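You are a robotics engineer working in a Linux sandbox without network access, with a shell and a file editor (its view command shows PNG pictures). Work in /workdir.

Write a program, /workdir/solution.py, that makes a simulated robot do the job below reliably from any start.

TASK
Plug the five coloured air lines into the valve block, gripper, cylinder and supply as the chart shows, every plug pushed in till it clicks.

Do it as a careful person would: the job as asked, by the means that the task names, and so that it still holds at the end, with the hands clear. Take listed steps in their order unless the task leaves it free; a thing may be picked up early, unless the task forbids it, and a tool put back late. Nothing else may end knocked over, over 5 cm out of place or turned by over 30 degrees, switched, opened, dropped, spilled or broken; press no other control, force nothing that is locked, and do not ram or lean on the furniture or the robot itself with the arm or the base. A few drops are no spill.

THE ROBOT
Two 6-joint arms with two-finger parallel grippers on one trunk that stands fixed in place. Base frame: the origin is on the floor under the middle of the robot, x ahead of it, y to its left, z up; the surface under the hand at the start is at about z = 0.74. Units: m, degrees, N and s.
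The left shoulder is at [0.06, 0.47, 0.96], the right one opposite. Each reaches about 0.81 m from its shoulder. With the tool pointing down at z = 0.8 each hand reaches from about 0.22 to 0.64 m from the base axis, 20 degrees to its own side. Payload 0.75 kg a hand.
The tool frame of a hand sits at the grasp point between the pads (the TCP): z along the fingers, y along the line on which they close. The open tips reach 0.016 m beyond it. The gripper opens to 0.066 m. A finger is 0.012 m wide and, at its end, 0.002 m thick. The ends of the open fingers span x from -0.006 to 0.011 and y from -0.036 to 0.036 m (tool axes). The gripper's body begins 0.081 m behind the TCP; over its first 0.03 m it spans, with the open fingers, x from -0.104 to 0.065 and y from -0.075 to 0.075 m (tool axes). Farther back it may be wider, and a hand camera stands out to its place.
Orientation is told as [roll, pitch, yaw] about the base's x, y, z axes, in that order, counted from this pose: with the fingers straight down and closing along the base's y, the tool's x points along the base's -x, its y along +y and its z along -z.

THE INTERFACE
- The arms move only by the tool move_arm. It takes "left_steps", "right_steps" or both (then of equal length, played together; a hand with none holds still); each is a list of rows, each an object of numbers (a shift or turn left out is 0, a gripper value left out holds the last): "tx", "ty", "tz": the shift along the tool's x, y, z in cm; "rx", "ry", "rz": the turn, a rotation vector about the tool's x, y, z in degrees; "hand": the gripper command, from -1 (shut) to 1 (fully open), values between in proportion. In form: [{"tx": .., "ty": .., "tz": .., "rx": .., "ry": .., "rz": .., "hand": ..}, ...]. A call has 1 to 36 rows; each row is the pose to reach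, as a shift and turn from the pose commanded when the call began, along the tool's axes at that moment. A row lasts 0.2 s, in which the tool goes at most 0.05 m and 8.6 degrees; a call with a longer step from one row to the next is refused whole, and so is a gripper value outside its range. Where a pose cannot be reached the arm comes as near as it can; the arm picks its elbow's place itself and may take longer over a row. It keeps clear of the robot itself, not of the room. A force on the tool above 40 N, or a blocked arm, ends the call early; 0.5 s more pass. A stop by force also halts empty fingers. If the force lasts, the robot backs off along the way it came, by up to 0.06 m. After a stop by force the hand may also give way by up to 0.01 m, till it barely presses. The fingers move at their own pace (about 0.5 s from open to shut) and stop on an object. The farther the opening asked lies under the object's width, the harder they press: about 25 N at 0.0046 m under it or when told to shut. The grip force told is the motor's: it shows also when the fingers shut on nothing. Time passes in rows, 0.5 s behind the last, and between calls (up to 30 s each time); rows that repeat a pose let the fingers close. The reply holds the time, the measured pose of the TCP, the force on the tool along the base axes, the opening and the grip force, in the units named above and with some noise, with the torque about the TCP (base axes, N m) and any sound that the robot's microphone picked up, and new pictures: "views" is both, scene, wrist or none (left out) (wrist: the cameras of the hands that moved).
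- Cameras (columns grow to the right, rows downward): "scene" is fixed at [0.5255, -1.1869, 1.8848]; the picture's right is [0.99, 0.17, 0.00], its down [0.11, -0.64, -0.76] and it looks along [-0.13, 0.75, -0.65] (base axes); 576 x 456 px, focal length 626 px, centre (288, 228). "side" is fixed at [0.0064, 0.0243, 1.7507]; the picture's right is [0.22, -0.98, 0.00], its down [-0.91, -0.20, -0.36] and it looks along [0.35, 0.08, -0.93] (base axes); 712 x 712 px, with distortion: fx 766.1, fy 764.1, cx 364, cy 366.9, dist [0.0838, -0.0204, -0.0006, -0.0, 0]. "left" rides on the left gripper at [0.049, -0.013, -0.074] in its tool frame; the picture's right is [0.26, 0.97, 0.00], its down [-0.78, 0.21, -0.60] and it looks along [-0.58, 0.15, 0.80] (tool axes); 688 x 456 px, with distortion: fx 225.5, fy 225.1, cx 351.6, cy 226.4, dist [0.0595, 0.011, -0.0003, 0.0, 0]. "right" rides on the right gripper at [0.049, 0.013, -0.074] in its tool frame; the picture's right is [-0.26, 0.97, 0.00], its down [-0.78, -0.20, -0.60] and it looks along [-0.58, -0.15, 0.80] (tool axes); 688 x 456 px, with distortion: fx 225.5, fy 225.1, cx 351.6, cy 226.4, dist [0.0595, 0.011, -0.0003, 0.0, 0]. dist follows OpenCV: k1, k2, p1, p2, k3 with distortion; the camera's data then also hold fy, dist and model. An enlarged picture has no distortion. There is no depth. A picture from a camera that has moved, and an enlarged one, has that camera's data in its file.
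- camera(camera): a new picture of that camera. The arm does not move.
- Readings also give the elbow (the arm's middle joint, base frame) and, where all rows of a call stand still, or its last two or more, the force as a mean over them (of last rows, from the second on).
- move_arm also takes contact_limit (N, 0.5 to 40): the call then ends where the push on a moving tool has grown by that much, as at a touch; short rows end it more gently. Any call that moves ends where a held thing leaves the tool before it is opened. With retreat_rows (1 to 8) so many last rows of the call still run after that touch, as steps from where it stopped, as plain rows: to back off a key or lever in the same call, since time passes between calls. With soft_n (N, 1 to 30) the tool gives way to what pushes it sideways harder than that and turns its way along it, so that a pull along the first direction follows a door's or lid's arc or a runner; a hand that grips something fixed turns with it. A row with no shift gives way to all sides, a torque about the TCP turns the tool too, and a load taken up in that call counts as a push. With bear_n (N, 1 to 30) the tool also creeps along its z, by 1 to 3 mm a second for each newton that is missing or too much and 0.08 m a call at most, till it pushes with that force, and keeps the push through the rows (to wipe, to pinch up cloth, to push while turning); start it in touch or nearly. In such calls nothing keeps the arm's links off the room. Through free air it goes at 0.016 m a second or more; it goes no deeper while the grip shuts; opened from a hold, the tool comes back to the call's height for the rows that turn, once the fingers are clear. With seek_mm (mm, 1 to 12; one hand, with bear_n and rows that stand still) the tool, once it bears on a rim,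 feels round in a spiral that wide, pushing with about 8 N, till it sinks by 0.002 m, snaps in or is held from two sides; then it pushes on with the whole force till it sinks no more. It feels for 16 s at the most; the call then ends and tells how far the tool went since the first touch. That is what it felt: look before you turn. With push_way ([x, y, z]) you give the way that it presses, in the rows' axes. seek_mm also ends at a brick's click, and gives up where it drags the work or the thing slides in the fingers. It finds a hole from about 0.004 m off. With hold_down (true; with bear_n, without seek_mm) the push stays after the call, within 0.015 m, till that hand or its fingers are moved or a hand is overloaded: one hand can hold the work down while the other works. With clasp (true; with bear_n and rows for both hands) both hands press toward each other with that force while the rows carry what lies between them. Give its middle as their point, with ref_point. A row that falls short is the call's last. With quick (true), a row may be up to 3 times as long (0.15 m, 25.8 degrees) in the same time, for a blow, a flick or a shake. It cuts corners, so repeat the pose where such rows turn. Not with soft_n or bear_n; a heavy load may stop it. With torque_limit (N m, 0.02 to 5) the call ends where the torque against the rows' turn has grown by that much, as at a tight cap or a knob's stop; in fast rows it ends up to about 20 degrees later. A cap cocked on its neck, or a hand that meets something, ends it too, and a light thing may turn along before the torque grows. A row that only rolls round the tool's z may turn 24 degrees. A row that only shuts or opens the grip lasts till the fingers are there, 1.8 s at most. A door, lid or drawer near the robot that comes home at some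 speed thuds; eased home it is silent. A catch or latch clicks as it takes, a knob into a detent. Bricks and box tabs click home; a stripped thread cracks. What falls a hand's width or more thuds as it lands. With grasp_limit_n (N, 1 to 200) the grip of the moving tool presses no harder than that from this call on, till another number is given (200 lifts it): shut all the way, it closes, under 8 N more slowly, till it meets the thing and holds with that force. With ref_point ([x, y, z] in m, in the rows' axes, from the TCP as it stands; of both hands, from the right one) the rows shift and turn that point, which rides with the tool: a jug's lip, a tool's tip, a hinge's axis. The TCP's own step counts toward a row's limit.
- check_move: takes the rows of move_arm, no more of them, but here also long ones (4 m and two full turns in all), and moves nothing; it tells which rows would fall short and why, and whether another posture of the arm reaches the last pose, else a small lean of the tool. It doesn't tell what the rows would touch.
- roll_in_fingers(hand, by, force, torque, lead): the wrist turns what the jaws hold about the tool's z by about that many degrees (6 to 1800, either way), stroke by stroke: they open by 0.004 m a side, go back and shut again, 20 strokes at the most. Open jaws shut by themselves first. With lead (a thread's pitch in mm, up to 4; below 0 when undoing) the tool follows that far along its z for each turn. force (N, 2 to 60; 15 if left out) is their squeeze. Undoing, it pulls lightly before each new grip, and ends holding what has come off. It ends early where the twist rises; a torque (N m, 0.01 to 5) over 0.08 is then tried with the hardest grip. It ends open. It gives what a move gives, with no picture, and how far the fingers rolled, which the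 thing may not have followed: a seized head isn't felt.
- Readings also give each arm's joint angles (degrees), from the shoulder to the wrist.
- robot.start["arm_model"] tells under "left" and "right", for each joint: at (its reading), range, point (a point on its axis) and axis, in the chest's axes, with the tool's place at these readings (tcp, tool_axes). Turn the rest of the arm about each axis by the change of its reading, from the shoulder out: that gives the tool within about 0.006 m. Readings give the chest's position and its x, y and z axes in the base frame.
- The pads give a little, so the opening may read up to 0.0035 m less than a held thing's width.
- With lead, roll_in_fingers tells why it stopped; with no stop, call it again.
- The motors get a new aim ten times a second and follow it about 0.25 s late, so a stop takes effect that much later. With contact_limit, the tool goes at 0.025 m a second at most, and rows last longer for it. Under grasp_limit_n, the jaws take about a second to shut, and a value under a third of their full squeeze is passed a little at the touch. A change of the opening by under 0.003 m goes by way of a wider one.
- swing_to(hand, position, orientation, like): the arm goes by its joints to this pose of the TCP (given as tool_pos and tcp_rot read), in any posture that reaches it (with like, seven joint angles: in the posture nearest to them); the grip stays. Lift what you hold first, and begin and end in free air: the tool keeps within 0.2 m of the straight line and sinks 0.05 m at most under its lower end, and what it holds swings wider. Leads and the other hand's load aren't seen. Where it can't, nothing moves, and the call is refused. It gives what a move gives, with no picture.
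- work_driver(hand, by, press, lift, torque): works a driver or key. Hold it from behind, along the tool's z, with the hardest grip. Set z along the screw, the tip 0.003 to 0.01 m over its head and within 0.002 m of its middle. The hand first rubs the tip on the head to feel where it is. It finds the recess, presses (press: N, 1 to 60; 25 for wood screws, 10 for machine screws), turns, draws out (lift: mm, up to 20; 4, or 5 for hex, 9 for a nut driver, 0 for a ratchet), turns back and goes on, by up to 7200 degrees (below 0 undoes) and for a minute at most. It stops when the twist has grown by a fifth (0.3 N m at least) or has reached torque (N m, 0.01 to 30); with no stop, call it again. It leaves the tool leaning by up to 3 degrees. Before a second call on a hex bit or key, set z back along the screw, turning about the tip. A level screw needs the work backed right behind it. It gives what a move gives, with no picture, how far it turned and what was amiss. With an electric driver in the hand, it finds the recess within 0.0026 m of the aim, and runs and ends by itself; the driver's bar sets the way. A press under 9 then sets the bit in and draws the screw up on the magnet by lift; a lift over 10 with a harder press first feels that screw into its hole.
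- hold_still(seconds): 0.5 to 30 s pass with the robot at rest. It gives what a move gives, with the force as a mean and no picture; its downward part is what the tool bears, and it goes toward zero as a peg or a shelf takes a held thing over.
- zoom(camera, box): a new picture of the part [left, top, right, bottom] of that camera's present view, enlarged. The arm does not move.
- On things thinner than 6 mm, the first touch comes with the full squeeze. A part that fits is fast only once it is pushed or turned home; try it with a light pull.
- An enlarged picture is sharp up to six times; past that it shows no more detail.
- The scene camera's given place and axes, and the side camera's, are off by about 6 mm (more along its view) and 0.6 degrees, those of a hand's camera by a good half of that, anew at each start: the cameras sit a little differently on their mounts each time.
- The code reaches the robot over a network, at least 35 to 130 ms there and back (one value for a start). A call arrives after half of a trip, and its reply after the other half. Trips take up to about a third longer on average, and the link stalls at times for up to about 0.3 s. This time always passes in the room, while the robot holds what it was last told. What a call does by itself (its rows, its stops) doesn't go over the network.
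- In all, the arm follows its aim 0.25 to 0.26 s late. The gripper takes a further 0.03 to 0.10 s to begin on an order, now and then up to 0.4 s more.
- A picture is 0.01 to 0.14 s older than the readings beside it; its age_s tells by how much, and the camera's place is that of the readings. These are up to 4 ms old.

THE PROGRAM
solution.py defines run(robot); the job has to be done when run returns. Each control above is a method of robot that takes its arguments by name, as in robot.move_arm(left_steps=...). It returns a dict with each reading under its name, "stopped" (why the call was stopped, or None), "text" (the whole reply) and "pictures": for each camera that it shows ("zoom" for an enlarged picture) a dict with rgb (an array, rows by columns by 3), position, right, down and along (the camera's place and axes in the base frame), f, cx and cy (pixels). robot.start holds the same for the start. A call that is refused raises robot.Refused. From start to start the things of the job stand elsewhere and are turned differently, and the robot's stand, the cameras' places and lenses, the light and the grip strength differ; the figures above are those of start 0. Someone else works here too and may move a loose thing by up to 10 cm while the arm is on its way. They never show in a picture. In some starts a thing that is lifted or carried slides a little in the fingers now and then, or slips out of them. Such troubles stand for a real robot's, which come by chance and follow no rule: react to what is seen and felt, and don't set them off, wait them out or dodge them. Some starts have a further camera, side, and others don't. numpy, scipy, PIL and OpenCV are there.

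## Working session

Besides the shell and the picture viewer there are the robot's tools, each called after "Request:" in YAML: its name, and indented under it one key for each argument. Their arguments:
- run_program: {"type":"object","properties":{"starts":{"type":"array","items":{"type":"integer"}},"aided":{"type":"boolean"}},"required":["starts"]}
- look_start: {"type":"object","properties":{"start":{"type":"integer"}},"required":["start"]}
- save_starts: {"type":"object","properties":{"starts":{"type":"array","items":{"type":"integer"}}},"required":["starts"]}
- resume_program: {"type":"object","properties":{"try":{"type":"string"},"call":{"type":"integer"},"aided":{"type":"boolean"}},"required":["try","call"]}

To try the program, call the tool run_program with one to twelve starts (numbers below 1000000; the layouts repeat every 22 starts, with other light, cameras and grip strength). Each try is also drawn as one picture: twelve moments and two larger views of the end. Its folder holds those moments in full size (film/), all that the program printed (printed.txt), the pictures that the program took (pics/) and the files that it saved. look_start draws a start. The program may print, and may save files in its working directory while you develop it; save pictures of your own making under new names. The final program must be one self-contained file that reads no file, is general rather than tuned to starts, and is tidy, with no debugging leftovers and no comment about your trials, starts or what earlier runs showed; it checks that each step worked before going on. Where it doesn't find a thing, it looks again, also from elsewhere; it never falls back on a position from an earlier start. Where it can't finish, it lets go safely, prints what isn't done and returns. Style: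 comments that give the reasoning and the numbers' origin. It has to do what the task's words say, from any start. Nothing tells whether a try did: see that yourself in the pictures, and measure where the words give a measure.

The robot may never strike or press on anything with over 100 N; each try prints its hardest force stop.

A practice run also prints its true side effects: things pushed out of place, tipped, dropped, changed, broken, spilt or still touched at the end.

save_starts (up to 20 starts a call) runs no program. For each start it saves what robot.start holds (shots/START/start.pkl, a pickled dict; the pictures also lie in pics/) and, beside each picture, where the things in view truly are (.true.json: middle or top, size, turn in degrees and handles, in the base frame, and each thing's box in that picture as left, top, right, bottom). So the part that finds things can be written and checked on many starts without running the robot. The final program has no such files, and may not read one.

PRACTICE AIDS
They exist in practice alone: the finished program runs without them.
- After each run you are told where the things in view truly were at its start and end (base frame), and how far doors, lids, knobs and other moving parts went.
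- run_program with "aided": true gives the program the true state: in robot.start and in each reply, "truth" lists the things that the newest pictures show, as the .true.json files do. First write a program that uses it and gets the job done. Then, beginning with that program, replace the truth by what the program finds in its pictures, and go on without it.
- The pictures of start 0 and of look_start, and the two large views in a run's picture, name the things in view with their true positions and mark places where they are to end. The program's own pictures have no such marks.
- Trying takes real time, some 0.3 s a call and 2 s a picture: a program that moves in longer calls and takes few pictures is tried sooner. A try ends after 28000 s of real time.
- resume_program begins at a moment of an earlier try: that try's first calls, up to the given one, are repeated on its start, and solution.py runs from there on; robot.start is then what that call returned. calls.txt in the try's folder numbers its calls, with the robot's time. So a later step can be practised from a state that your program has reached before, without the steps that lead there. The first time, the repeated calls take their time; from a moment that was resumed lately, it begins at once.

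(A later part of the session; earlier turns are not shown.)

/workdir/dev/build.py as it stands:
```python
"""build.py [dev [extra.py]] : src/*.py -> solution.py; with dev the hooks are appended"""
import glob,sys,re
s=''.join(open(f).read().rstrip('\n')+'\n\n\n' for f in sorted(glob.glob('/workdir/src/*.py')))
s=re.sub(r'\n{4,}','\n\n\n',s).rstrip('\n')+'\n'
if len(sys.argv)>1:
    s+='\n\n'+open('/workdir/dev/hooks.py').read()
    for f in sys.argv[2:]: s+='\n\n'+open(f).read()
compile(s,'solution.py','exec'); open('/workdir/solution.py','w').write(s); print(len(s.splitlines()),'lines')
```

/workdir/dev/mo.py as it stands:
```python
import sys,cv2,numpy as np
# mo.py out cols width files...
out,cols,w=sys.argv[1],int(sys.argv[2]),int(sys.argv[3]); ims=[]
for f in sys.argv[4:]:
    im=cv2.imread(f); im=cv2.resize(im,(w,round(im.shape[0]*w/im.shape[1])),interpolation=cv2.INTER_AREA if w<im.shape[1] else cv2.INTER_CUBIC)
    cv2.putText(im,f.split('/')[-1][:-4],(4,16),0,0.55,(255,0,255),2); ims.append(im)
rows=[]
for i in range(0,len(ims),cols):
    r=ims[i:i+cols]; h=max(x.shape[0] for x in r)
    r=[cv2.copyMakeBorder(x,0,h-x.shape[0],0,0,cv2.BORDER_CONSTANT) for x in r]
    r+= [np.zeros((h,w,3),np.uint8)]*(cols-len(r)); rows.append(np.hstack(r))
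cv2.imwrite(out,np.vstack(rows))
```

```bash
cd /workdir && cat src/70_work.py src/40_plugs.py
```

```text
CARRY = np.array([0, 0, 0.06])    # over the hoses that stand out of the ports


def look_at_plug(arm, colour, state):
    """From just above, where the plug lies that is expected about here."""
    sight = sight_of(arm.look(HOVER_BOX), colour)
    rough, likeness = plug_near(*sight[:2], state, 0.014, state[3] + np.radians([-20, -10, 0, 10, 20]))
    # The likeness is vague along the plug, so the outline is fitted from several places there.
    starts = [rough + [*along * plug_axes(rough)[:, 0], 0, 0, 0] for along in (0, -0.004, 0.004)]
    exact, share = max((fit_outline([sight], plug_parts, start, np.array([0.002, 0.002, 0.001, 0.1, 0.05, 0.1]),
                                    (0.003, 0.002, 0.0015, 0.001, 0.001)) for start in starts), key=lambda fit: fit[1])
    if likeness < (0.5 if share > 0.4 else 0.8):    # the corner of some larger part reaches 0.75
        raise Failed(f"the {colour} plug is not where it was seen")
    return exact if share > 0.4 else rough


def look_at_hose(arm, colour, state):
    """Likewise for a piece of hose: the 20 mm strip that has its colour, with none beside it."""
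    view = arm.look(HOVER_BOX)
    image = coloured(view, colour)
    strip = np.array([[[x, y, 0] for x in np.linspace(-0.01, 0.01, 9)] for y in (-0.0012, 0.0012, -0.0042, 0.0042)])
    states = [np.array([*state[:3] + side * plug_axes(state)[:, 1], state[3] + twist, 0, 0])
              for side in np.arange(-0.008, 0.0081, 0.0005) for twist in np.radians([-18, -12, -6, 0, 6, 12, 18])]
    pixels = view.project(np.array([near[:3] + strip @ plug_axes(near).T for near in states]))
    likeness = sample(image * view.seen, pixels).mean(2) @ [0.5, 0.5, -0.3, -0.3]
    if likeness.max() < 0.5:
        raise Failed(f"the {colour} hose is not where it was seen")
    return np.mean([near for near, like in zip(states, likeness) if like > likeness.max() - 0.03], 0)


def look_at_hold(hold, colour):
    """Measure how the plug sits in the fingers: by its flats or by its edges. The pads keep it
    centred and straight, so it can only slide and pitch; if it plainly has, the fit is begun anew."""
    view = hold.view = hold.arm.look(GRIP_BOX)
    sights = [sight_of(view, colour)]
    fit = lambda start: fit_outline(sights, lambda state: hold.parts(view.tool, state), start,
                                    np.array([0.0015, 0.0004, 0.0015, 0.015, 0.07, 0.1]), (0.004, 0.003, 0.002, 0.001, 0.001, 0.001))
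    best = lambda changes: max((fit(hold.state + change) for change in changes), key=lambda result: result[1])
    state, share = best([0, 0, 0, 0, 0, roll] for roll in (0, math.pi / 8))
    if share < 0.6:
        other = fit(best([x, 0, z, 0, pitch, 0] for x in (0, 0.005, -0.005) for z in (0, 0.003, -0.003) for pitch in (0, 0.3, -0.3))[0])
        if other[1] > share + 0.1:
            state, share = other
    if share < 0.4:
        raise Failed(f"the {colour} plug does not show in the fingers as it should")
    hold.state = state


def look_at_port(room, hold, colour, port):
    """With the plug held before it, where the mouth is; None if it doesn't show."""
    look_at_hold(hold, colour)
    view, mouth = hold.view, room.row.mouth(port)
    seen = view.seen * uncovered(view, hold.parts(view.tool, hold.state, (BODY, *STEEL)))
    pixel, fit = port_near(view, brass(view.rgb), mouth, 0.007, seen)
    if fit < 0.6:
        return None
    # The picture tells a ray. Along it, the port's height is known better than its distance.
    ray, trust = view.rays(pixel), np.array([1 / 0.002, 0, 1 / 0.001]) ** 2
    return view.place + ray * (ray * trust @ (mouth - view.place)) / (ray * trust @ ray)


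def viewpoints(room, hold, port, lean):
    """Places for the plug's middle from which the port shows between the fingers, the best first."""
    row, view = room.row, hold.view
    rim = row.mouth(port) + np.column_stack([np.zeros(24), np.vstack([circle(BORE, 12), circle(0.007, 12)])])
    seen = view.seen * uncovered(view, hold.parts(view.tool, hold.state, (BODY, *STEEL)))
    places = []
    for back, side in itertools.product((0.012, 0.016, 0.021), np.arange(-0.008, 0.0081, 0.002)):
        middle = row.mouth(port) + row.axes @ rx(lean) @ [-NOSE - back, side, 0]
        p, R = hold.pose(middle, row.yaw, lean)
        shown = sample(seen, view.project(view.tool[0] + (rim - p) @ R @ view.tool[1].T)).mean()
        places.append((shown - 5 * back - 10 * abs(side), middle))
    return [middle for _, middle in sorted(places, key=lambda place: -place[0])]


def take(room, colour, grasp):
    """Look once more from just above, go down and close the fingers."""
    arm = grasp.arm
    p, R = grasp.pose()
    room.make_way(arm)
    arm.grip(LET_GO)
    room.travel(arm, p - HOVER * R[:, 2], R)
    grasp.state = (look_at_hose if grasp.hose else look_at_plug)(arm, colour, grasp.state)
    p, R = grasp.pose()
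    arm.settle(p - 0.016 * R[:, 2], R, [0.002, 0.002, 0.004], width=grasp.width)
    arm.settle(p, R, [0.002, 0.002, 0.0012], step=0.008)
    stopped = arm.grip(0)
    # The pads give up to 2 mm on the 14 mm plug and up to 3.5 mm on the 5 mm hose.
    if stopped or abs(arm.width - (0.0033 if grasp.hose else 0.0133)) > 0.0022:
        arm.grip(grasp.width)
        raise Failed(f"the fingers did not close on the {colour} {'hose' if grasp.hose else 'plug'} alone")
    if grasp.hose:
        arm.grip(0, 3)    # held this lightly, a hose that snags slips out before it pulls a plug (10 N)


def lay_down(room, grasp, state, height=0.03):
    """Carry what is held to where it is to lie, and let go 2 mm over the table."""
    arm = grasp.arm
    p, R = grasp.pose(state)
    room.travel(arm, p + [0, 0, height], R)
    arm.slide(p + [0, 0, 0.002], R, step=0.012, may_stop=True)
    arm.grip(grasp.width)


def push_home(arm, p, R, way):
    """From just before the pose with the nipple at the mouth, push in with a rising force till
    it clicks. Friction lets the joints follow unevenly, so the aim is moved against any drift."""
    depth = lambda: (arm.pose()[0] - p) @ way
    drift = lambda: arm.pose()[0] - p - depth() * way
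    aim, arm.clicked = p.copy(), False
    for approaches_left in (2, 1, 0):
        arm.follow([arm.joints_for(aim + ahead * way, R) for ahead in (-0.001, 0.002)])
        if np.linalg.norm(drift()) < 0.0014 or depth() > 0.0012 or not approaches_left:
            break
        aim -= 0.6 * drift()
        arm.slide(aim - 0.005 * way, R)
    lead = arm.aim - arm.joints_for(aim + 0.002 * way, R)
    for ahead, force in ((5, 6), (8, 12), (9, 16), (9.5, 20), (10, 24), (10, 27), (10, 29)):
        aim -= 0.6 * drift()
        joints = arm.joints_for(aim + ahead / 1000 * way, R)
        stopped = arm.command([joints + lead + arm.give(joints, force * way)])
        if arm.clicked or stopped or force > 10 and depth() < 0.002:    # the last: on the rim
            break
    arm.relax()
    return arm.clicked


def plug_in(room, colour, grasp, port):
    """Lift a plug that has been taken, carry it to its port and push it in till it clicks."""
    arm, row, hold = grasp.arm, room.row, grasp.hold()
    way = row.axes[:, 0]
    p, R = arm.pose()
    hold.state[[0, 2]] = ((grasp.state[:3] - p) @ R @ DOWN)[[0, 2]]
    arm.slide(p - CARRY[2] * R[:, 2], R, step=0.015)
    look_at_hold(hold, colour)

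    def best_lean():
        best = lean_at_port(room, hold, port)
        if best is None:
            raise Failed(f"the {colour} plug sits in the fingers so that it can't reach {port}")
        return best[1]

    room.travel(arm, *hold.pose(row.mouth(port) + STAND_OFF, row.yaw, best_lean()))
    # Heights are the least certain, so further attempts aim a little higher and lower.
    for attempt, lift in enumerate((0, 0, 0.002, -0.002)):
        lean, before = best_lean(), hold.state
        arm.slide(*hold.pose(viewpoints(room, hold, port, lean)[2 * attempt], row.yaw, lean))
        mouth = look_at_port(room, hold, colour, port)
        if mouth is None or abs(hold.state[4] - before[4]) > 0.1:
            continue
        p, R = hold.pose(mouth - NOSE * way + rx(lean) @ [0, 0, lift], row.yaw, lean)
        arm.settle(p - 0.004 * way, R, [0.003, 0.0012, 0.0015])
        if push_home(arm, p, R, way):
            room.seated.add(port)
            arm.grip(LET_GO)
            return
        arm.slide(p - 0.014 * way, R, step=0.008)
    raise Failed(f"the {colour} plug did not click into {port}")


def look_at_seat(room, arm, colour, port):
    """From just above, a seated plug's state and how far it stands out; None if it doesn't show.
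    The port is measured in the same picture, so the camera's own error cancels."""
    row, view = room.row, arm.look(HOVER_BOX)
    way, mouth, sights = row.axes[:, 0], row.mouth(port), [sight_of(view, colour)]
    starts = [[*mouth + (SEATED - out) * way, row.yaw, 0, roll] for out in (0, 0.004, 0.008) for roll in (0, math.pi / 8)]
    state, share = max((fit_outline(sights, plug_parts, start, np.array([0.003, 0.002, 0.0001, 0.03, 0.03, 0.1]),
                                    (0.003, 0.002, 0.0015, 0.001, 0.001)) for start in starts), key=lambda fit: fit[1])
    if share < 0.3:
        return None
    pixel, fit = port_near(view, brass(view.rgb), mouth, 0.004, view.seen * uncovered(view, plug_parts(state, (BODY, STEEL[0]))))
    return state, ((view.on_level(pixel, PORT_Z) if fit > 0.6 else mouth) - state[:3]) @ way + SEATED


def seat_grasp(room, arms, port):
    """The best way to take a plug that is in its port."""
    row, options, room = room.row, [], copy.copy(room)
    room.seated = room.seated - {port}    # that plug itself is no obstacle
    state = np.array([*row.mouth(port) + SEATED * row.axes[:, 0], row.yaw, 0, 0])
    for arm, tilt in itertools.product(arms, np.radians([20, 28, 36])):
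        best = lean_at_port(room, Grasp(arm, state, tilt, 0, LET_GO, -0.003).hold(), port)
        if best:
            options.append((best[0] + tilt + 0.2 * (arm is not room.working), Grasp(arm, state, tilt, best[1], LET_GO, -0.003)))
    if not options:
        raise Failed(f"no hand reaches {port}")
    return min(options, key=lambda option: option[0])[1]


def check_seat(room, arms, port):
    """Look closely at a plug that has clicked, and press it home again if a hose has tugged it back."""
    colour = next(colour for colour in LINES if port in LINES[colour])
    grasp, way = seat_grasp(room, arms, port), room.row.axes[:, 0]
    arm = grasp.arm
    for presses_left in (2, 1, 0):
        p, R = grasp.pose()
        room.travel(arm, p - HOVER * R[:, 2], R, LET_GO)
        seen = look_at_seat(room, arm, colour, port)
        if seen is None or seen[1] < 0.0013 or not presses_left:
            break
        p, R = grasp.pose(seen[0])
        arm.settle(p - 0.016 * R[:, 2], R, [0.002, 0.002, 0.004])
        arm.settle(p, R, [0.002, 0.0012, 0.002], step=0.008)
        arm.grip(0)
        lead, joints = arm.aim - arm.joints, arm.joints_for(arm.pose()[0] + seen[1] * way, R)
        for force in (12, 20, 26):
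            if arm.command([joints + lead + arm.give(joints, force * way)]):
                break
        arm.relax()
        arm.grip(LET_GO)
        arm.back_off(HOVER)
    if seen is None or seen[1] > 0.003:    # the latch lets go at 3 mm
        room.seated.remove(port)

HUES = {"red": (0, 10), "yellow": (52, 6), "green": (130, 25), "blue": (215, 15)}    # middle, half width
NOSE = 0.0225       # from a plug's middle to the end of its nipple


def coloured(view, colour):
    """An image that is 1 where the picture has this line's colour."""
    if colour == "black":
        light = view.rgb.max(2) / np.percentile(view.rgb.max(2), 90)
        return (ramp(light, 0.62, 0.3) * ramp(saturation(view.rgb), 0.3, 0.15)).astype(np.float32)
    return (hue_near(view.rgb, *HUES[colour]) * ramp(saturation(view.rgb), 0.1, 0.45 if colour == "green" else 0.6)).astype(np.float32)


def sight_of(view, colour):
    """A view as fit_outline takes it: the fingers and hoses of other colours may hide the plug."""
    others = np.max([coloured(view, other) for other in HUES if other != colour], 0) > 0.4
    return view, coloured(view, colour), view.seen * ~ndimage.maximum_filter(others, 7)


def turned(profile, sides):
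    """Corners of a solid round the x axis, from (x, distance of its flats from the axis) pairs."""
    angle = 2 * math.pi * (np.arange(sides) + 0.5) / sides
    ring = np.column_stack([0 * angle, np.sin(angle), np.cos(angle)]) / math.cos(math.pi / sides)
    return np.vstack([ring * radius + [x, 0, 0] for x, radius in profile])


def plug_axes(state):
    """A plug's state is its middle, then yaw, pitch (nose down) and roll."""
    return rz(state[3]) @ ry(state[4]) @ rx(state[5])


# The coloured parts of a plug, about its middle: the eight-sided body and the sleeve of the hose.
BODY = turned([(-0.0139, 0.0062), (-0.0132, 0.0069), (0.0078, 0.0069), (0.0085, 0.0062)], 8)
SLEEVE = turned([(-0.0225, 0.0025), (-0.0139, 0.0038)], 12)
STEEL = turned([(0.0085, 0.0055), (0.0135, 0.0055)], 12), turned([(0.0135, 0.0028), (0.021, 0.0026), (NOSE, 0.001)], 12)


def plug_parts(state, parts=(BODY, SLEEVE)):
    return [state[:3] + part @ plug_axes(state).T for part in parts]


def plug_likeness(view, image, states):
    """How much the picture looks like a lying plug at each (x, y, yaw): about 1 for a plain one.

    Its body and sleeve must have the colour, some curve behind them too, and what is beside and
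    before the body must not. Hidden spots tell nothing either way."""
    def spots(points):
        points = np.array(points, float) / 1000
        flat = (points[..., 0] + 1j * points[..., 1]).ravel() * np.exp(1j * states[:, 2:]) + states[:, :1] + 1j * states[:, 1:2]
        pixels = view.project(np.stack([flat.real, flat.imag, 0 * flat.real + LYING_Z + points[..., 2].ravel()], -1))
        seen = sample(view.seen, pixels)
        return (sample(image, pixels) * seen + 0.35 * (1 - seen)).reshape(len(states), *points.shape[:-1])

    body = spots([(x, y, 0) for x in (-12, -7, -2, 2, 6) for y in (-5, 0, 5)]).mean(1)
    sleeve = spots([(x, 0, 0) for x in (-18, -21, -24)]).mean(1)
    hose = spots([[(-24 - d, bend * d * d, -0.12 * d) for d in range(4, 37, 4)]
                  for bend in np.linspace(-0.02, 0.02, 15)]).mean(2).max(1)
    beside = spots([(x, y, 0) for x in (-22, -12, -3, 6) for y in (-10.5, 10.5)]).mean(1)
    before = spots([(x, y, 0) for x in (15, 19) for y in (-3, 0, 3)]).mean(1)
    return (body + 0.3 * sleeve + 0.3 * hose - 0.7 * beside - 0.5 * before) / 1.6


def plug_near(view, image, middle, reach, yaws):
    """The lying plug that is most plainly within reach of a point: its state and likeness."""
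    shifts = np.linspace(-reach, reach, 1 + 2 * round(reach / 0.002))
    states = np.array(list(itertools.product(middle[0] + shifts, middle[1] + shifts, yaws)))
    likeness = plug_likeness(view, image, states)
    x, y, yaw = states[likeness.argmax()]
    states = np.array(list(itertools.product(x + np.linspace(-0.002, 0.002, 5), y + np.linspace(-0.002, 0.002, 5),
                                             yaw + np.radians([-10, -5, 0, 5, 10]))))
    likeness = plug_likeness(view, image, states)
    x, y, yaw = states[likeness > likeness.max() - 0.015].mean(0)
    return np.array([x, y, LYING_Z, yaw, 0, 0]), likeness.max()
```

```bash
cd /workdir && cat src/25_hand.py src/35_calibrate.py; cat dev/t_scene.py dev/sm.sh dev/seg.sh
```

```text
OPEN = 0.066
STIFFNESS = np.array([120, 600, 560, 50, 120, 25])    # N m per radian: the motors' torque over their lag
TIP = np.array([0.004, 0.0, 0.0148])    # the middle of the fingers' ends, in the tool frame
PLATFORM = np.array([0.163, 0.82])      # x and z of the edge of the robot's own platform


def finger(width, side):
    """Corners of one finger's last 55 mm in the tool frame, as fitted to its outline."""
    corners = np.array([[9.0, -0.3, 14.8], [-0.9, -0.3, 14.8], [9.0, 1.2, 14.8], [-0.9, 1.2, 14.8],
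                        [17.0, 5.5, -40.2], [-21.4, 5.5, -40.2], [18.7, 29.0, -40.2], [-21.4, 29.0, -40.2]]) / 1000
    return (corners + [0, width / 2, 0]) * [1, side, 1]


def lattice(x, y, z, gap=0.013):
    """Points on the faces of a box, given in mm."""
    axes = [np.linspace(a / 1000, b / 1000, 2 + int((b - a) / 1000 / gap)) for a, b in (x, y, z)]
    points = np.stack(np.meshgrid(*axes), -1).reshape(-1, 3)
    return points[((points == points.min(0)) | (points == points.max(0))).any(1)]


@functools.lru_cache(None)
def hand_points(width, own):
    """Points on the fingers and on the rest of the gripper, in the tool frame."""
    fingers = []
    for side in (1, -1):
        corners = finger(width, side)
        for share in np.linspace(0, 1, 9):
            level = (1 - share) * corners[:4] + share * corners[4:]
            fingers += [level, (level[::2] + level[1::2]) / 2]
    half = 500 * width
    rest = [lattice((-28, 28), (half + 8, half + 29), (-74, -48)),      # knuckles
            lattice((-28, 28), (-half - 29, -half - 8), (-74, -48)),
            lattice((-19, 19), (-75, 75), (-95, -74)),                  # rail
            lattice((-42, 25), (-30, 30), (-110, -85), 0.02),           # motor
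            lattice((-118, -62), (-25, 25), (-112, -88), 0.02),         # housing in front
            lattice((38, 64), (-13 * own - 12, -13 * own + 12), (-85, -73), 0.02)]    # camera
    return np.vstack(fingers), np.vstack(rest)


def uncovered(view, solids, margin=0.0008):
    """An image that is 0 where these convex solids, or the margin round them, hide the scene."""
    mask = np.ones(view.rgb.shape[:2], np.float32)
    for corners in solids:
        hull = cv2.convexHull(np.round(view.project(corners)).astype(np.int32))
        cv2.fillConvexPoly(mask, hull, 0)
        cv2.polylines(mask, [hull], True, 0, 1 + int(2 * margin * view.f / 0.09))    # 0.09 m from the lens
    return mask


class Failed(Exception):
    """A step did not work; the text says how that showed."""


class Arm:
    """One arm with its camera. Poses are true ones: the readings' errors are taken out."""

    def __init__(self, robot, side):
        self.robot, self.side = robot, side
        self.own = 1 if side == "left" else -1      # toward its own side of the table, along y
        self.chain = Chain(robot.start["arm_model"][side], np.array(robot.start["chest position"]))
        self.rest = np.array([0.25, 0.45 * self.own, 1.05]), attitude(0)    # out of the other's way and sight
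        p, R = self.read(robot.start)
        place, axes = camera_pose(robot.start["pictures"][side])
        self.mount = R.T @ (place - p), R.T @ axes  # the camera in the tool frame, as told
        self.true_mount = self.mount                # and as the fingers show it
        self.errors = np.zeros(len(ERROR_SIZES))
        self.aim = self.joints.copy()               # the joints of the commanded pose
        self.clicked = False                        # whether a latch was heard since this was reset

    def read(self, reply):
        p = np.array(reply[self.side + "_tool_pos"])
        R = Rotation.from_euler("xyz", reply[self.side + "_tcp_rot"], degrees=True).as_matrix() @ DOWN
        self.joints = self.chain.inverse(p, R)      # finer than the joint angles told
        self.width = reply[self.side + "_width"]
        self.force = np.array(reply[self.side + "_ft_force"])
        return p, R

    def bent(self, joints, errors):
        """How far the links truly are from these joint readings: an offset, and sag under gravity."""
        a = joints * self.chain.sign
        fore = self.chain.fore * math.sin(a[1] + a[2])
        upper = self.chain.upper * math.sin(a[1] + self.chain.bend)
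        down = -(ry(a[1] + a[2]) @ rz(a[3]))[2]
        hand = np.cross(ry(a[4])[:, 2], down)
        load = np.array([0, upper + fore, fore, hand[2], hand[1], 0])
        return (errors[:6] + errors[6:12] * load) * self.chain.sign

    def pose(self, joints=None, errors=None):
        joints = self.joints if joints is None else joints
        errors = self.errors if errors is None else errors
        p, R = self.chain.forward(joints + self.bent(joints, errors))
        return p + R @ errors[15:], R

    def joints_for(self, p, R):
        joints = self.chain.inverse(p - R @ self.errors[15:], R)
        return joints - self.bent(joints, self.errors)

    def reaches(self, p, R):
        """With a margin to the joints' ends, and to a straight arm or wrist, where they race.
        The robot also keeps the hand, as it reads it, 20 mm from its platform."""
        joints, margin = self.joints_for(p, R), math.radians(5)
        if p[0] < 0.33 and p[2] < 0.88:
            read, axes = self.chain.forward(joints)
            points = np.vstack(hand_points(0.026, self.own)) @ axes.T + read
            if np.linalg.norm(np.maximum(points[:, ::2] - PLATFORM, 0), axis=1).min() < 0.02:
                return False
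        return (self.chain.stretch(p, R) < 0.985 and joints[4] > 2 * margin
                and (joints > self.chain.range[:, 0] + margin).all() and (joints < self.chain.range[:, 1] - margin).all())

    def camera(self, joints=None, errors=None):
        errors = self.errors if errors is None else errors
        p, R = self.pose(joints, errors)
        twist = R @ turn(errors[12:15])    # about the fingertips, which stay where they were seen
        return p + R @ TIP + twist @ (self.true_mount[0] - TIP), twist @ self.true_mount[1]

    def look(self, box):
        """An enlarged picture; box is as for the left hand's camera, and mirrored for the right."""
        if self.own < 0:
            middle = self.robot.start["pictures"][self.side]["cx"]
            box = [2 * middle - box[2], box[1], 2 * middle - box[0], box[3]]
        picture = self.robot.zoom(camera=self.side, box=[int(b) for b in box])["pictures"]["zoom"]
        place, axes = camera_pose(picture)
        R = axes @ self.mount[1].T
        self.joints = self.chain.inverse(place - R @ self.mount[0], R)    # the arm creeps a little after a move
        view = View(picture, *self.camera())
        view.joints, view.tool = self.joints, self.pose()
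        p, R = view.tool
        view.seen = uncovered(view, [finger(self.width, side) @ R.T + p for side in (1, -1)])
        return view

    def lag(self, joints):
        """How far the command leads each joint when that turns down and when it turns up.

        Friction holds a joint till its command is this far ahead (degrees, from the readings);
        the shoulder also hangs under its command, the more the farther it reaches."""
        p, R = self.chain.forward(joints)
        reach = np.linalg.norm((p - self.chain.hand * R[:, 2] - self.chain.shoulder)[:2])
        return np.radians([-0.15, -2.4 * reach, -0.5, -0.22, -0.3, -0.17]), np.radians([0.15, 0.45, 0.5, 0.22, 0.3, 0.17])

    def follow(self, path, width=None, may_stop=False):
        """Run through these joint readings, a row each, leading every joint by its friction."""
        path = np.array(path)
        travel = np.abs(np.diff(np.vstack([self.joints, path]), axis=0)).sum(0)
        far = travel > math.radians(1.5)
        lead, last, aims = self.aim - self.joints, self.joints, []
        for joints in path:
            down, up = self.lag(joints)
            way = np.where(np.abs(joints - last) > math.radians(0.08), np.sign(joints - last), 0)
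            # On a short way a joint that has needed more lead than that keeps it.
            lead = np.where(way > 0, np.where(far, up, np.maximum(lead, up)),
                            np.where(way < 0, np.where(far, down, np.minimum(lead, down)), lead))
            last = np.where(way != 0, joints, last)
            aims.append(joints + lead)
        stopped = self.command(aims, width)
        if not stopped:
            # The commanded pose is never told, so long moves pull its estimate toward the known lag.
            self.aim += 0.4 * far * (self.joints + lead - self.aim)
        elif not may_stop:
            raise Failed("the plug slipped out" if "left the tool" in stopped else "the arm was stopped")

    def command(self, aims, width=None, **options):
        """Send the commanded joints as rows, split where a row would be over 50 mm or 8.6 degrees.
        Gives why the arm was stopped, or None."""
        def split(a, b):
            (p0, R0), (p1, R1) = self.chain.forward(a), self.chain.forward(b)
            if np.linalg.norm(p1 - p0) < 0.048 and np.linalg.norm(turn_vector(R0.T @ R1)) < math.radians(8.3):
                return [b]
            return split(a, (a + b) / 2) + split((a + b) / 2, b)

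        poses = [pose for a, b in zip([self.aim, *aims], aims) for pose in split(a, b)]
        for first in range(0, len(poses), 36):
            p0, R0 = self.chain.forward(self.aim)
            rows = []
            for self.aim in poses[first:first + 36]:
                p, R = self.chain.forward(self.aim)
                step = [*(100 * (p - p0) @ R0), *np.degrees(turn_vector(R0.T @ R))]
                rows.append(dict(zip(("tx", "ty", "tz", "rx", "ry", "rz"), map(float, step))))
                if width is not None:
                    rows[-1]["hand"] = float(np.clip(2 * width / OPEN - 1, -1, 1))
            reply = self.robot.move_arm(**{self.side + "_steps": rows}, **options)
            self.read(reply)
            self.clicked |= "snap" in reply.get("heard", "")
            if "now the measured one" in reply["text"]:
                self.aim = self.joints.copy()
            elif "out of reach" in reply["text"] and np.abs(self.aim - self.joints).max() > math.radians(1.5):
                self.aim = self.joints + np.mean(self.lag(self.joints), 0)
            if reply["stopped"]:
                return reply["stopped"]
        return None

    def grip(self, width, force=200):
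        return self.command([self.aim], width, grasp_limit_n=force)

    def relax(self):
        """Stay here, and press on nothing."""
        self.command([self.joints + np.mean(self.lag(self.joints), 0)])

    def give(self, joints, force):
        """How far the joints yield when the fingertips push with this force."""
        tip = lambda joints: (lambda p, R: p + R @ TIP)(*self.chain.forward(joints))
        levers = np.array([tip(joints + step) - tip(joints) for step in 1e-4 * np.eye(6)]) / 1e-4
        return levers @ force / STIFFNESS

    def swing(self, p, R, **options):
        """By the joints, which keeps within reach all the way; both ends must be high and clear."""
        goal = self.joints_for(p, R)
        self.follow(self.joints + eased(self.rows_to(p, R, 0.04))[:, None] * (goal - self.joints), **options)

    def rows_to(self, p, R, step):
        p0, R0 = self.pose()
        return int(max(np.linalg.norm(p - p0) / step, np.linalg.norm(turn_vector(R0.T @ R)) / math.radians(7))) + 1

    def slide(self, p, R, step=0.02, **options):
        """In a straight line."""
        p0, R0 = self.pose()
        twist = turn_vector(R0.T @ R)
        self.follow([self.joints_for(p0 + t * (p - p0), R0 @ turn(t * twist))
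                     for t in eased(self.rows_to(p, R, step))], **options)

    def settle(self, p, R, within, **options):
        """Slide to a pose till the arm is within (x, y, z) of it, as each move scatters by 1 mm,
        or till the table bears the fingers: friction alone reads under 8 N upward."""
        for _ in range(4):
            self.slide(p, R, **options)
            if self.force[2] > 9:
                return self.relax()
            if (np.abs(self.pose()[0] - p) < within).all():
                return None

    def back_off(self, distance, **options):
        """Draw the fingers out the way that they point."""
        p, R = self.pose()
        self.slide(p - distance * R[:, 2], R, step=0.015, **options)


def eased(count):
    """Shares of the way for so many rows, the last split in two so that the arm arrives gently."""
    return np.append(np.arange(1, count), [count - 0.3, count]) / count


# What the readings may be off by: six joint offsets, six sags per unit of load and the camera's
# three turns on its mount (radians), and the fingers' place on the wrist (m).
ERROR_SIZES = np.append(np.radians([0.6, 0.5, 0.5, 2.5, 2.5, 2.5, 1e-3, 1.2, 1.2, 0.4, 0.4, 1e-3, 0.4, 0.4, 0.1]), [0.001] * 3)

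class Row:
    """Where the row of ports stands: its first mouth, and the way (yaw) that plugs go in."""

    def __init__(self, x, y, yaw):
        self.state = np.array([x, y, yaw])
        self.yaw, self.axes = yaw, rz(yaw)
        self.origin = np.array([x, y, TABLE])
        self.mouths = self.world(np.column_stack([0 * ALONG, -ALONG, 0 * ALONG + PORT_Z - TABLE]))

    def world(self, points):
        return self.origin + points @ self.axes.T

    def local(self, points):
        return (points - self.origin) @ self.axes

    def mouth(self, port):
        return self.mouths[list(PORTS).index(port)]


def find_fingers(arm, views):
    """Place the camera on the hand by the open fingers: they alone are dark in every picture."""
    light = np.max([v.rgb.max(2) / np.percentile(v.rgb.max(2), 80) for v in views], 0)
    view = copy.copy(views[0])
    view.place, view.axes = arm.mount
    fingers = lambda x: [(finger(OPEN, side) - TIP - x[:3]) @ turn(x[3:]) + TIP for side in (-arm.own, arm.own)]
    x, share = fit_outline([(view, ramp(light, 0.9, 0.3).astype(np.float32), None)], fingers, np.zeros(6),
                           np.array([0.004] * 3 + [0.01] * 3), (0.012, 0.008, 0.004, 0.002, 0.001, 0.001))
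    if share > 0.6:
        arm.true_mount = TIP + x[:3] + turn(x[3:]) @ (arm.mount[0] - TIP), turn(x[3:]) @ arm.mount[1]
    return share


def adjust(row, sightings):
    """The row and the arms' errors that best explain {arm: [(view, ports, pixels), ...]}."""
    arms, size = list(sightings), len(ERROR_SIZES)
    scale = np.concatenate([[1, 1, 0.05]] + [ERROR_SIZES] * len(arms))

    def misses(x):
        mouths, out = Row(*x[:3]).mouths, []
        for arm, errors in zip(arms, x[3:].reshape(-1, size)):
            for view, ports, pixels in sightings[arm]:
                place, axes = arm.camera(view.joints, errors)
                local = (mouths[ports] - place) @ axes
                off = local[:, :2] - local[:, 2:] * (pixels - view.centre) / view.f
                out.append((off * unit(local)[:, 2:]).ravel() / 0.0004)    # a sighting is good to 0.4 mm
        return np.concatenate(out + [x[2:] / scale[2:]])

    start = np.concatenate([row.state] + [arm.errors for arm in arms])
    fit = least_squares(misses, start, x_scale=scale, loss="soft_l1", f_scale=2.0)
    for arm, errors in zip(arms, fit.x[3:].reshape(-1, size)):
        arm.errors = errors
    return Row(*fit.x[:3]), 0.0004 * np.sqrt(np.mean(fit.fun[:2 - len(start)] ** 2))
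from lib import *
import re
T=[]
for run in sys.argv[1:]:
    run,_,sel=run.partition(':')
    for l in open(f'/workdir/runs/{run}/log.txt'):
        if ' scene ' not in l: continue
        n=int(l[1:].split()[0])
        if sel and str(n) not in sel.split(','): continue
        arms,room,views=state_of(run,n); T.clear(); sc=Scene(views,room)
        new=' '.join(f"{c[:3]}:{''.join(('S' if sc.shows_in(c,e.port) else 's') if e.port else 'L' if e.state is not None else 'H' if e.overhang else '?' for e in E)}{len(E[0].hose)*5 if E else 0}" for c,E in sc.ends.items())
        old=l.split('] ')[-1].strip(); same=re.sub(r'\d','',old)==re.sub(r'\d','',new)
        if not same or sel: print(run,n,new,'' if same else '<- '+old,flush=True)
        if sel:
            m=Planner(sc,arms,[]).choose(); save(f's{n}',scene_pic(sc,2,m))
#!/bin/bash
# sm.sh run : moves and what was said
grep -E "MOVE|SAY|STOP|CRASH|calibrated|hook error" /workdir/runs/$1/log.txt | sed -E 's/stopped in row/row/; s/\(the readings.*//; s/Trying again, as //; s/ cpu.*//; s/the force on the tool passed its limit at//; s/ +/ /g' | grep -v "SAY the arm was" | cut -c1-130 | head -${2:-1000}
#!/bin/bash
# seg.sh run from to : log lines between my call numbers, compact
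awk -v a=$2 -v b=$3 '{n=$0; sub(/^\[ */,"",n); n+=0; if(n>=a&&n<=b) print}' /workdir/runs/$1/log.txt | sed -E 's/^\[ *([0-9]+) +[0-9]+\]/\1/; s/\(the readings.*//; s/ +/ /g; s/\[ /[/g; s/ \]/]/g; s/ cpu.*//; s/ w [0-9.]+$//' | cut -c1-130
```

```bash
cd /workdir && python3 dev/build.py && cd dev && python3 t_scene.py 023_start35:44,110,141 && python3 mo.py ../v/a.png 1 1140 ../v/s44.png ../v/s110.png ../v/s141.png; cd ..; dev/sm.sh 023_start35 14; dev/sm.sh 023_start41 14; cat dev/lib.py | head -60
```

```text
1546 lines
023_start35 44 yel:LL430 gre:LL440 blu:LL435 red:LL435 bla:LL440 
023_start35 110 yel:LL430 gre:SS435 blu:LL430 red:LL435 bla:LL435 
023_start35 141 yel:S?215 gre:SS435 blu:LL435 red:LL435 bla:LL430 
[ 35 62] calibrated [556.2 291.8 0.4] rms 0.33 [8, 8]
[ 44 75] MOVE green plug left [-60.1 1.2] 88 t/l [ 20. -10.] w/a [22. -3.] -> OPEN
[ 77 117] MOVE green plug right [ -84.5 -479.9] -75 t/l [20. 0.] w/a [22. -3.] -> B
[110 159] MOVE yellow plug right [ -55.4 -580.3] -93 t/l [20. 10.] w/a [22. -3.] -> P
[141 202] MOVE blue plug left [-136.8 61.2] 75 t/l [20. 0.] w/a [22. -3.] -> CLOSE
[175 245] MOVE blue plug left [-267.1 -444.6] -110 t/l [20. 20.] w/a [22. -3.] -> A
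[211 291] MOVE black plug left [-140.3 -110.3] 109 t/l [28. 0.] w/a [22. -7.] -> D
[246 337] MOVE black plug right [ -15.6 -612.3] -78 t/l [20. 20.] w/a [22. -3.] -> PUSH
[279 378] MOVE red plug right [-261. -595.8] -95 t/l [20. 0.] w/a [22. -3.] -> PULL
[310 420] MOVE red plug right [-241.7 -176.8] 105 t/l [28. 0.] w/a [22. -3.] -> C
[341 461] NO MOVE
[350 472] NO MOVE
[359 484] NO MOVE
[359 484] SAY Giving up, as no way is left to take the remaining plugs.
[ 35 66] calibrated [556.4 340.2 -4.9] rms 0.31 [8, 8]
[ 44 79] MOVE green plug left [ 19.6 103. ] 75 t/l [ 20. -20.] w/a [22. -3.] -> OPEN
[ 72 117] MOVE green plug left [-106.8 -366.3] -104 t/l [20. 20.] w/a [22. -3.] -> B
[104 160] MOVE black plug left [-120.1 -171.4] 105 t/l [20. 0.] w/a [22. -3.] -> D
[134 203] MOVE black hose right [ -85.1 -533.4] -35 t/l [5. 0.] w/a [14. 0.] -> [-195. -440.]
[158 235] MOVE black plug right [ -48.4 -545.5] -14 t/l [20. 0.] w/a [22. -3.] -> PUSH
[189 273] MOVE blue plug left [-117.8 110.3] 100 t/l [20. 0.] w/a [22. -3.] -> CLOSE
[217 310] MOVE blue hose left [ -14.1 -303.4] -71 t/l [20. 22.] w/a [14. 0.] -> [-180. -230.]
[246 350] MOVE blue plug left [ -43.3 -299.7] -5 t/l [28. 0.] w/a [22. -3.] -> A
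[275 387] MOVE yellow plug right [ -78.1 -568.4] -100 t/l [20. 0.] w/a [22. -3.] -> P
[304 426] MOVE red plug right [-227.2 -616. ] -95 t/l [20. 0.] w/a [22. -3.] -> PULL
[332 465] MOVE red plug left [-193.3 -161.1] 91 t/l [28. 0.] w/a [22. -3.] -> C
[363 505] NO MOVE
[372 516] NO MOVE
"""exec all src parts into this namespace"""
import glob,sys
sys.path.insert(0,'/workdir/dev')
for _f in sorted(glob.glob('/workdir/src/*.py')): exec(compile(open(_f).read(),_f,'exec'))
from logger import read
def save(name,im):
    cv2.imwrite('/workdir/v/'+name+'.png',np.clip(im,0,255).astype(np.uint8)[...,::-1] if im.ndim==3 else np.clip(im,0,255).astype(np.uint8))
def tile(ims,cols,w=None):
    ims=[np.clip(i,0,255).astype(np.uint8) for i in ims]; ims=[np.dstack([i]*3) if i.ndim==2 else i for i in ims]
    if w: ims=[cv2.resize(i,(w,round(i.shape[0]*w/i.shape[1])),interpolation=cv2.INTER_AREA if w<i.shape[1] else cv2.INTER_CUBIC) for i in ims]
    H=max(i.shape[0] for i in ims);W=max(i.shape[1] for i in ims)
    ims=[cv2.copyMakeBorder(i,0,H-i.shape[0],0,W-i.shape[1],cv2.BORDER_CONSTANT) for i in ims]
    ims+=[np.zeros((H,W,3),np.uint8)]*(-len(ims)%cols)
    return np.vstack([np.hstack(ims[i:i+cols]) for i in range(0,len(ims),cols)])
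np.set_printoptions(precision=2,suppress=True,linewidth=170)
class Fake:
    def __init__(s,start): s.start=start; s.pic=None
    def zoom(s,**kw): return {'pictures':{'zoom':s.pic}}
def replay(run):
    """arms and the list of (arm, view, note) of a logged run"""
    L=read('/workdir/runs/'+run); fk=Fake(L[0][2]); A={h:Arm(fk,h) for h in('left','right')}; out=[]
    for n,kw,r in L:
        if n=='zoom': fk.pic=r['pictures']['zoom']; tr=r.get('truth')
        if n=='note:look':
            a=A[kw['h']]; a.width=kw['width']; v=a.look([0,0,1,1]); v.what=kw['what']; v.arm=a; v.truth=tr; v.width=kw['width']; out.append(v)
    return A,out,L
def repose(v):
    a=v.arm; v.place,v.axes=a.camera(v.joints); v.tool=p,R=a.pose(v.joints); v.seen=uncovered(v,[finger(v.width,s)@R.T+p for s in(1,-1)])
exec(open('/workdir/dev/viz.py').read())
import pickle,os,json
def looks(run):
    """Views of a hooked run, by my call number"""
    d='/workdir/runs/'+run; out={}; files=sorted(glob.glob(d+'/pics/*_zoom.png'),key=lambda f:int(os.path.basename(f).split('_')[0]))
    with open(d+'/looks.pkl','rb') as f:
        for png in files:
            try: l=pickle.load(f)
            except EOFError: break
            l['png']=png; out[l['n']]=l
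    return out
def view_of(l):
    v=View(dict(rgb=cv2.imread(l['png'])[...,::-1],f=l['f'],cx=l['centre'][0],cy=l['centre'][1]),l['place'],l['axes'])
    v.joints,v.tool,v.n,v.truth=l['joints'],l['tool'],l['n'],l['truth']; p,R=v.tool
    v.seen=uncovered(v,[finger(l['width'],s)@R.T+p for s in(1,-1)]); return v
def state_of(run,n):
    """arms, room and survey views at the scene made at call n"""
    d='/workdir/runs/'+run; S=pickle.load(open(f'{d}/dbg/{n:03d}_state.pkl','rb'))
    fk=Fake(pickle.load(open('/workdir/shots/0/start.pkl','rb'))); arms=[]
    for dd in S['arms']:
        a=Arm(fk,dd['side']); a.__dict__.update(dd); arms.append(a)
    room=Room(); room.row=Row(*S['row']); room.seated=S['seated']
    line=[l for l in open(d+'/log.txt') if ' scene ' in l and int(l[1:].split()[0])==n][0]
    LK=looks(run); ns=eval(line[line.index('scene [')+6:line.index(']',line.index('scene ['))+1])
    return arms,room,[view_of(LK[k]) for k in ns]
```

View /workdir/v/a.png

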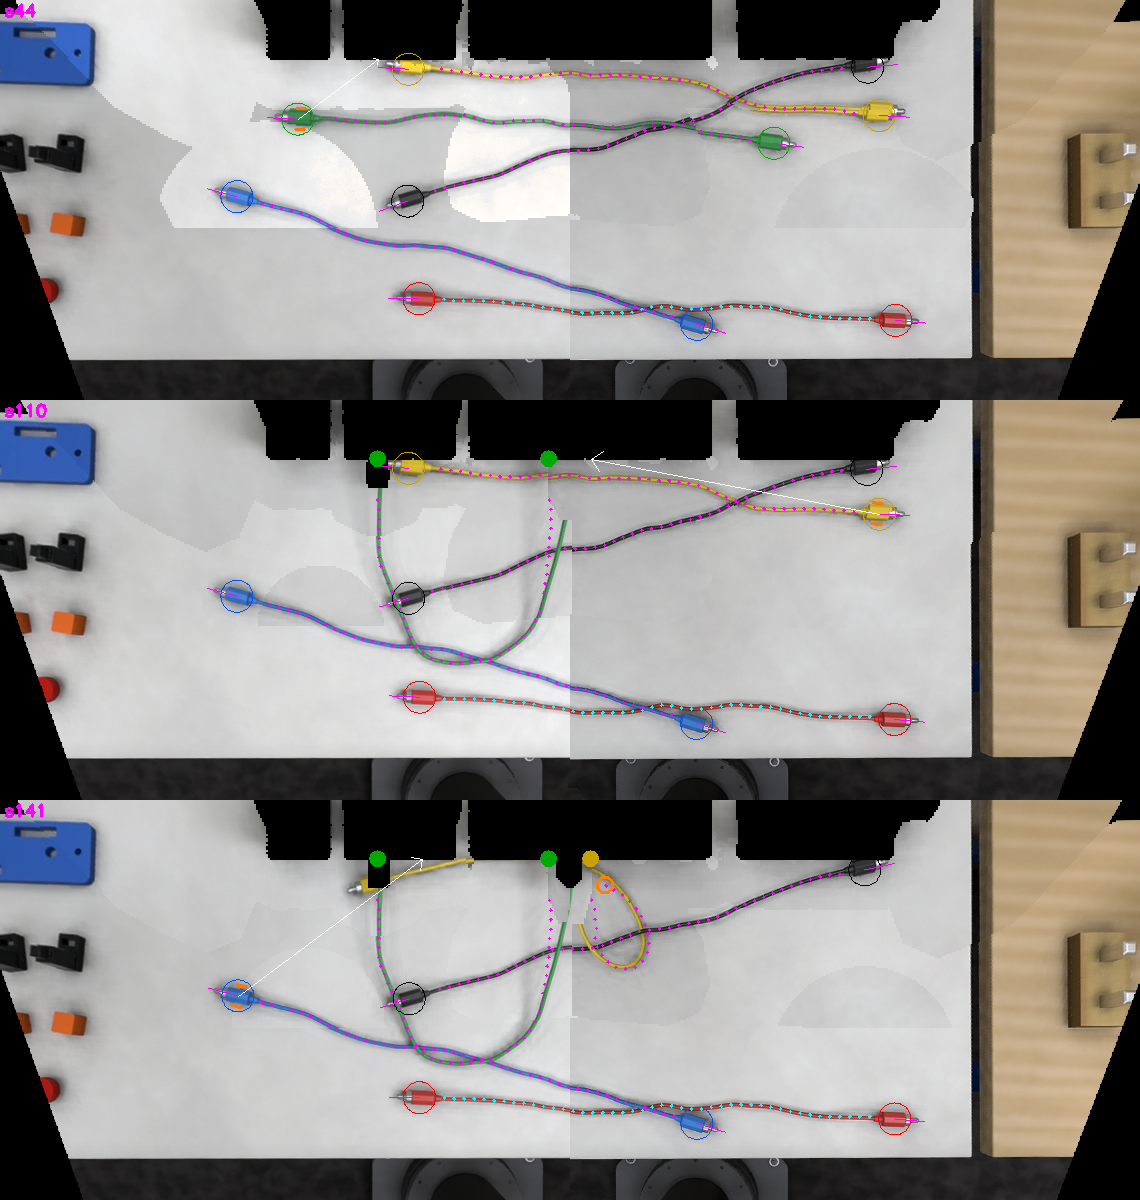

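```bash
cd /workdir/dev && cp ../v/s141.png ../v/k141.png && python3 t_scene.py 023_start41:44,158,304 && python3 mo.py ../v/a.png 1 1000 ../v/s44.png ../v/s158.png ../v/s304.png; cat viz.py | head -50; ls ../runs/023_start35/ ../runs/023_start35/film
```

```text
023_start41 44 yel:LL435 gre:LL430 blu:LL430 red:LL430 bla:LL430 
023_start41 158 yel:LL435 gre:SS270 blu:LL435 red:LL430 bla:SL435 
023_start41 304 yel:SL185 gre:SS310 blu:SS95 red:LL435 bla:SS200 
def draw(v,solids,im=None,col=(255,0,255)):
    im=np.ascontiguousarray(v.rgb.copy() if im is None else im)
    for c in solids:
        uv=v.project(c); cv2.polylines(im,[cv2.convexHull(np.round(uv*16).astype(np.int32))],True,col,1,8,4)
    return im
def crop(im,c,w,h=None):
    h=h or w; return cv2.getRectSubPix(np.clip(im,0,255).astype(np.uint8),(w,h),(float(c[0]),float(c[1])))
COL={'red':(255,0,0),'yellow':(200,160,0),'green':(0,170,0),'blue':(0,80,255),'black':(0,0,0)}
def scene_pic(sc,k=2,move=None):
    G=cv2.resize(sc.surface([]),None,fx=k,fy=k); src=cv2.resize(sc.source.astype(np.float32),None,fx=k,fy=k,interpolation=0)
    im=sum(sample(v.rgb,v.project(G))*(src==i)[...,None] for i,v in enumerate(sc.views))
    im=np.ascontiguousarray(im); px=lambda p:np.round((((np.asarray(p)[...,:2]-sc.corner)/CELL+0.5)*k-0.5)[...,::-1]*16).astype(np.int32)
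    for c,E in sc.ends.items():
        if E:
            for p in E[0].hose[::2]: cv2.circle(im,tuple(px(p)),20,(255,0,255) if c!='red' else (0,255,255),-1,16,4)
        for e in E:
            if e.state is not None:
                cv2.circle(im,tuple(px(e.state)),16*8*k,COL[c],1,16,4); cv2.line(im,tuple(px(e.state)),tuple(px(e.state[:3]+0.03*plug_axes(e.state)[:,0])),(255,0,255),1,16,4)
            elif e.port is None: cv2.circle(im,tuple(px(e.tail)),16*4*k,(255,128,0),2,16,4)
            else: cv2.circle(im,tuple(px(sc.room.row.mouth(e.port))),16*4*k,COL[c],-1,16,4)
    if move:
        e,g,goal=move; to=sc.room.row.mouth(goal) if isinstance(goal,str) else goal
        cv2.arrowedLine(im,tuple(px(g.state)//16),tuple(px(to)//16),(255,255,255),1,16,0,0.05)
        for st in [g.state]+([] if isinstance(goal,str) else [goal]):
            p,R=g.pose(st)
            for s in(1,-1): cv2.polylines(im,[px((finger(g.width,s)@R.T+p)[:2])],False,(255,120,0),2,16,4)
    return im[::-1,::-1][:400]
../runs/023_start35/:
calls.txt
dbg
film
film.png
log.txt
looks.pkl
pics
printed.txt
solution.py

../runs/023_start35/film:
00_0s.png
01_28s.png
02_56s.png
03_79s.png
04_101s.png
05_128s.png
06_170s.png
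07_211s.png
08_265s.png
09_328s.png
10_409s.png
11_488s.png
```

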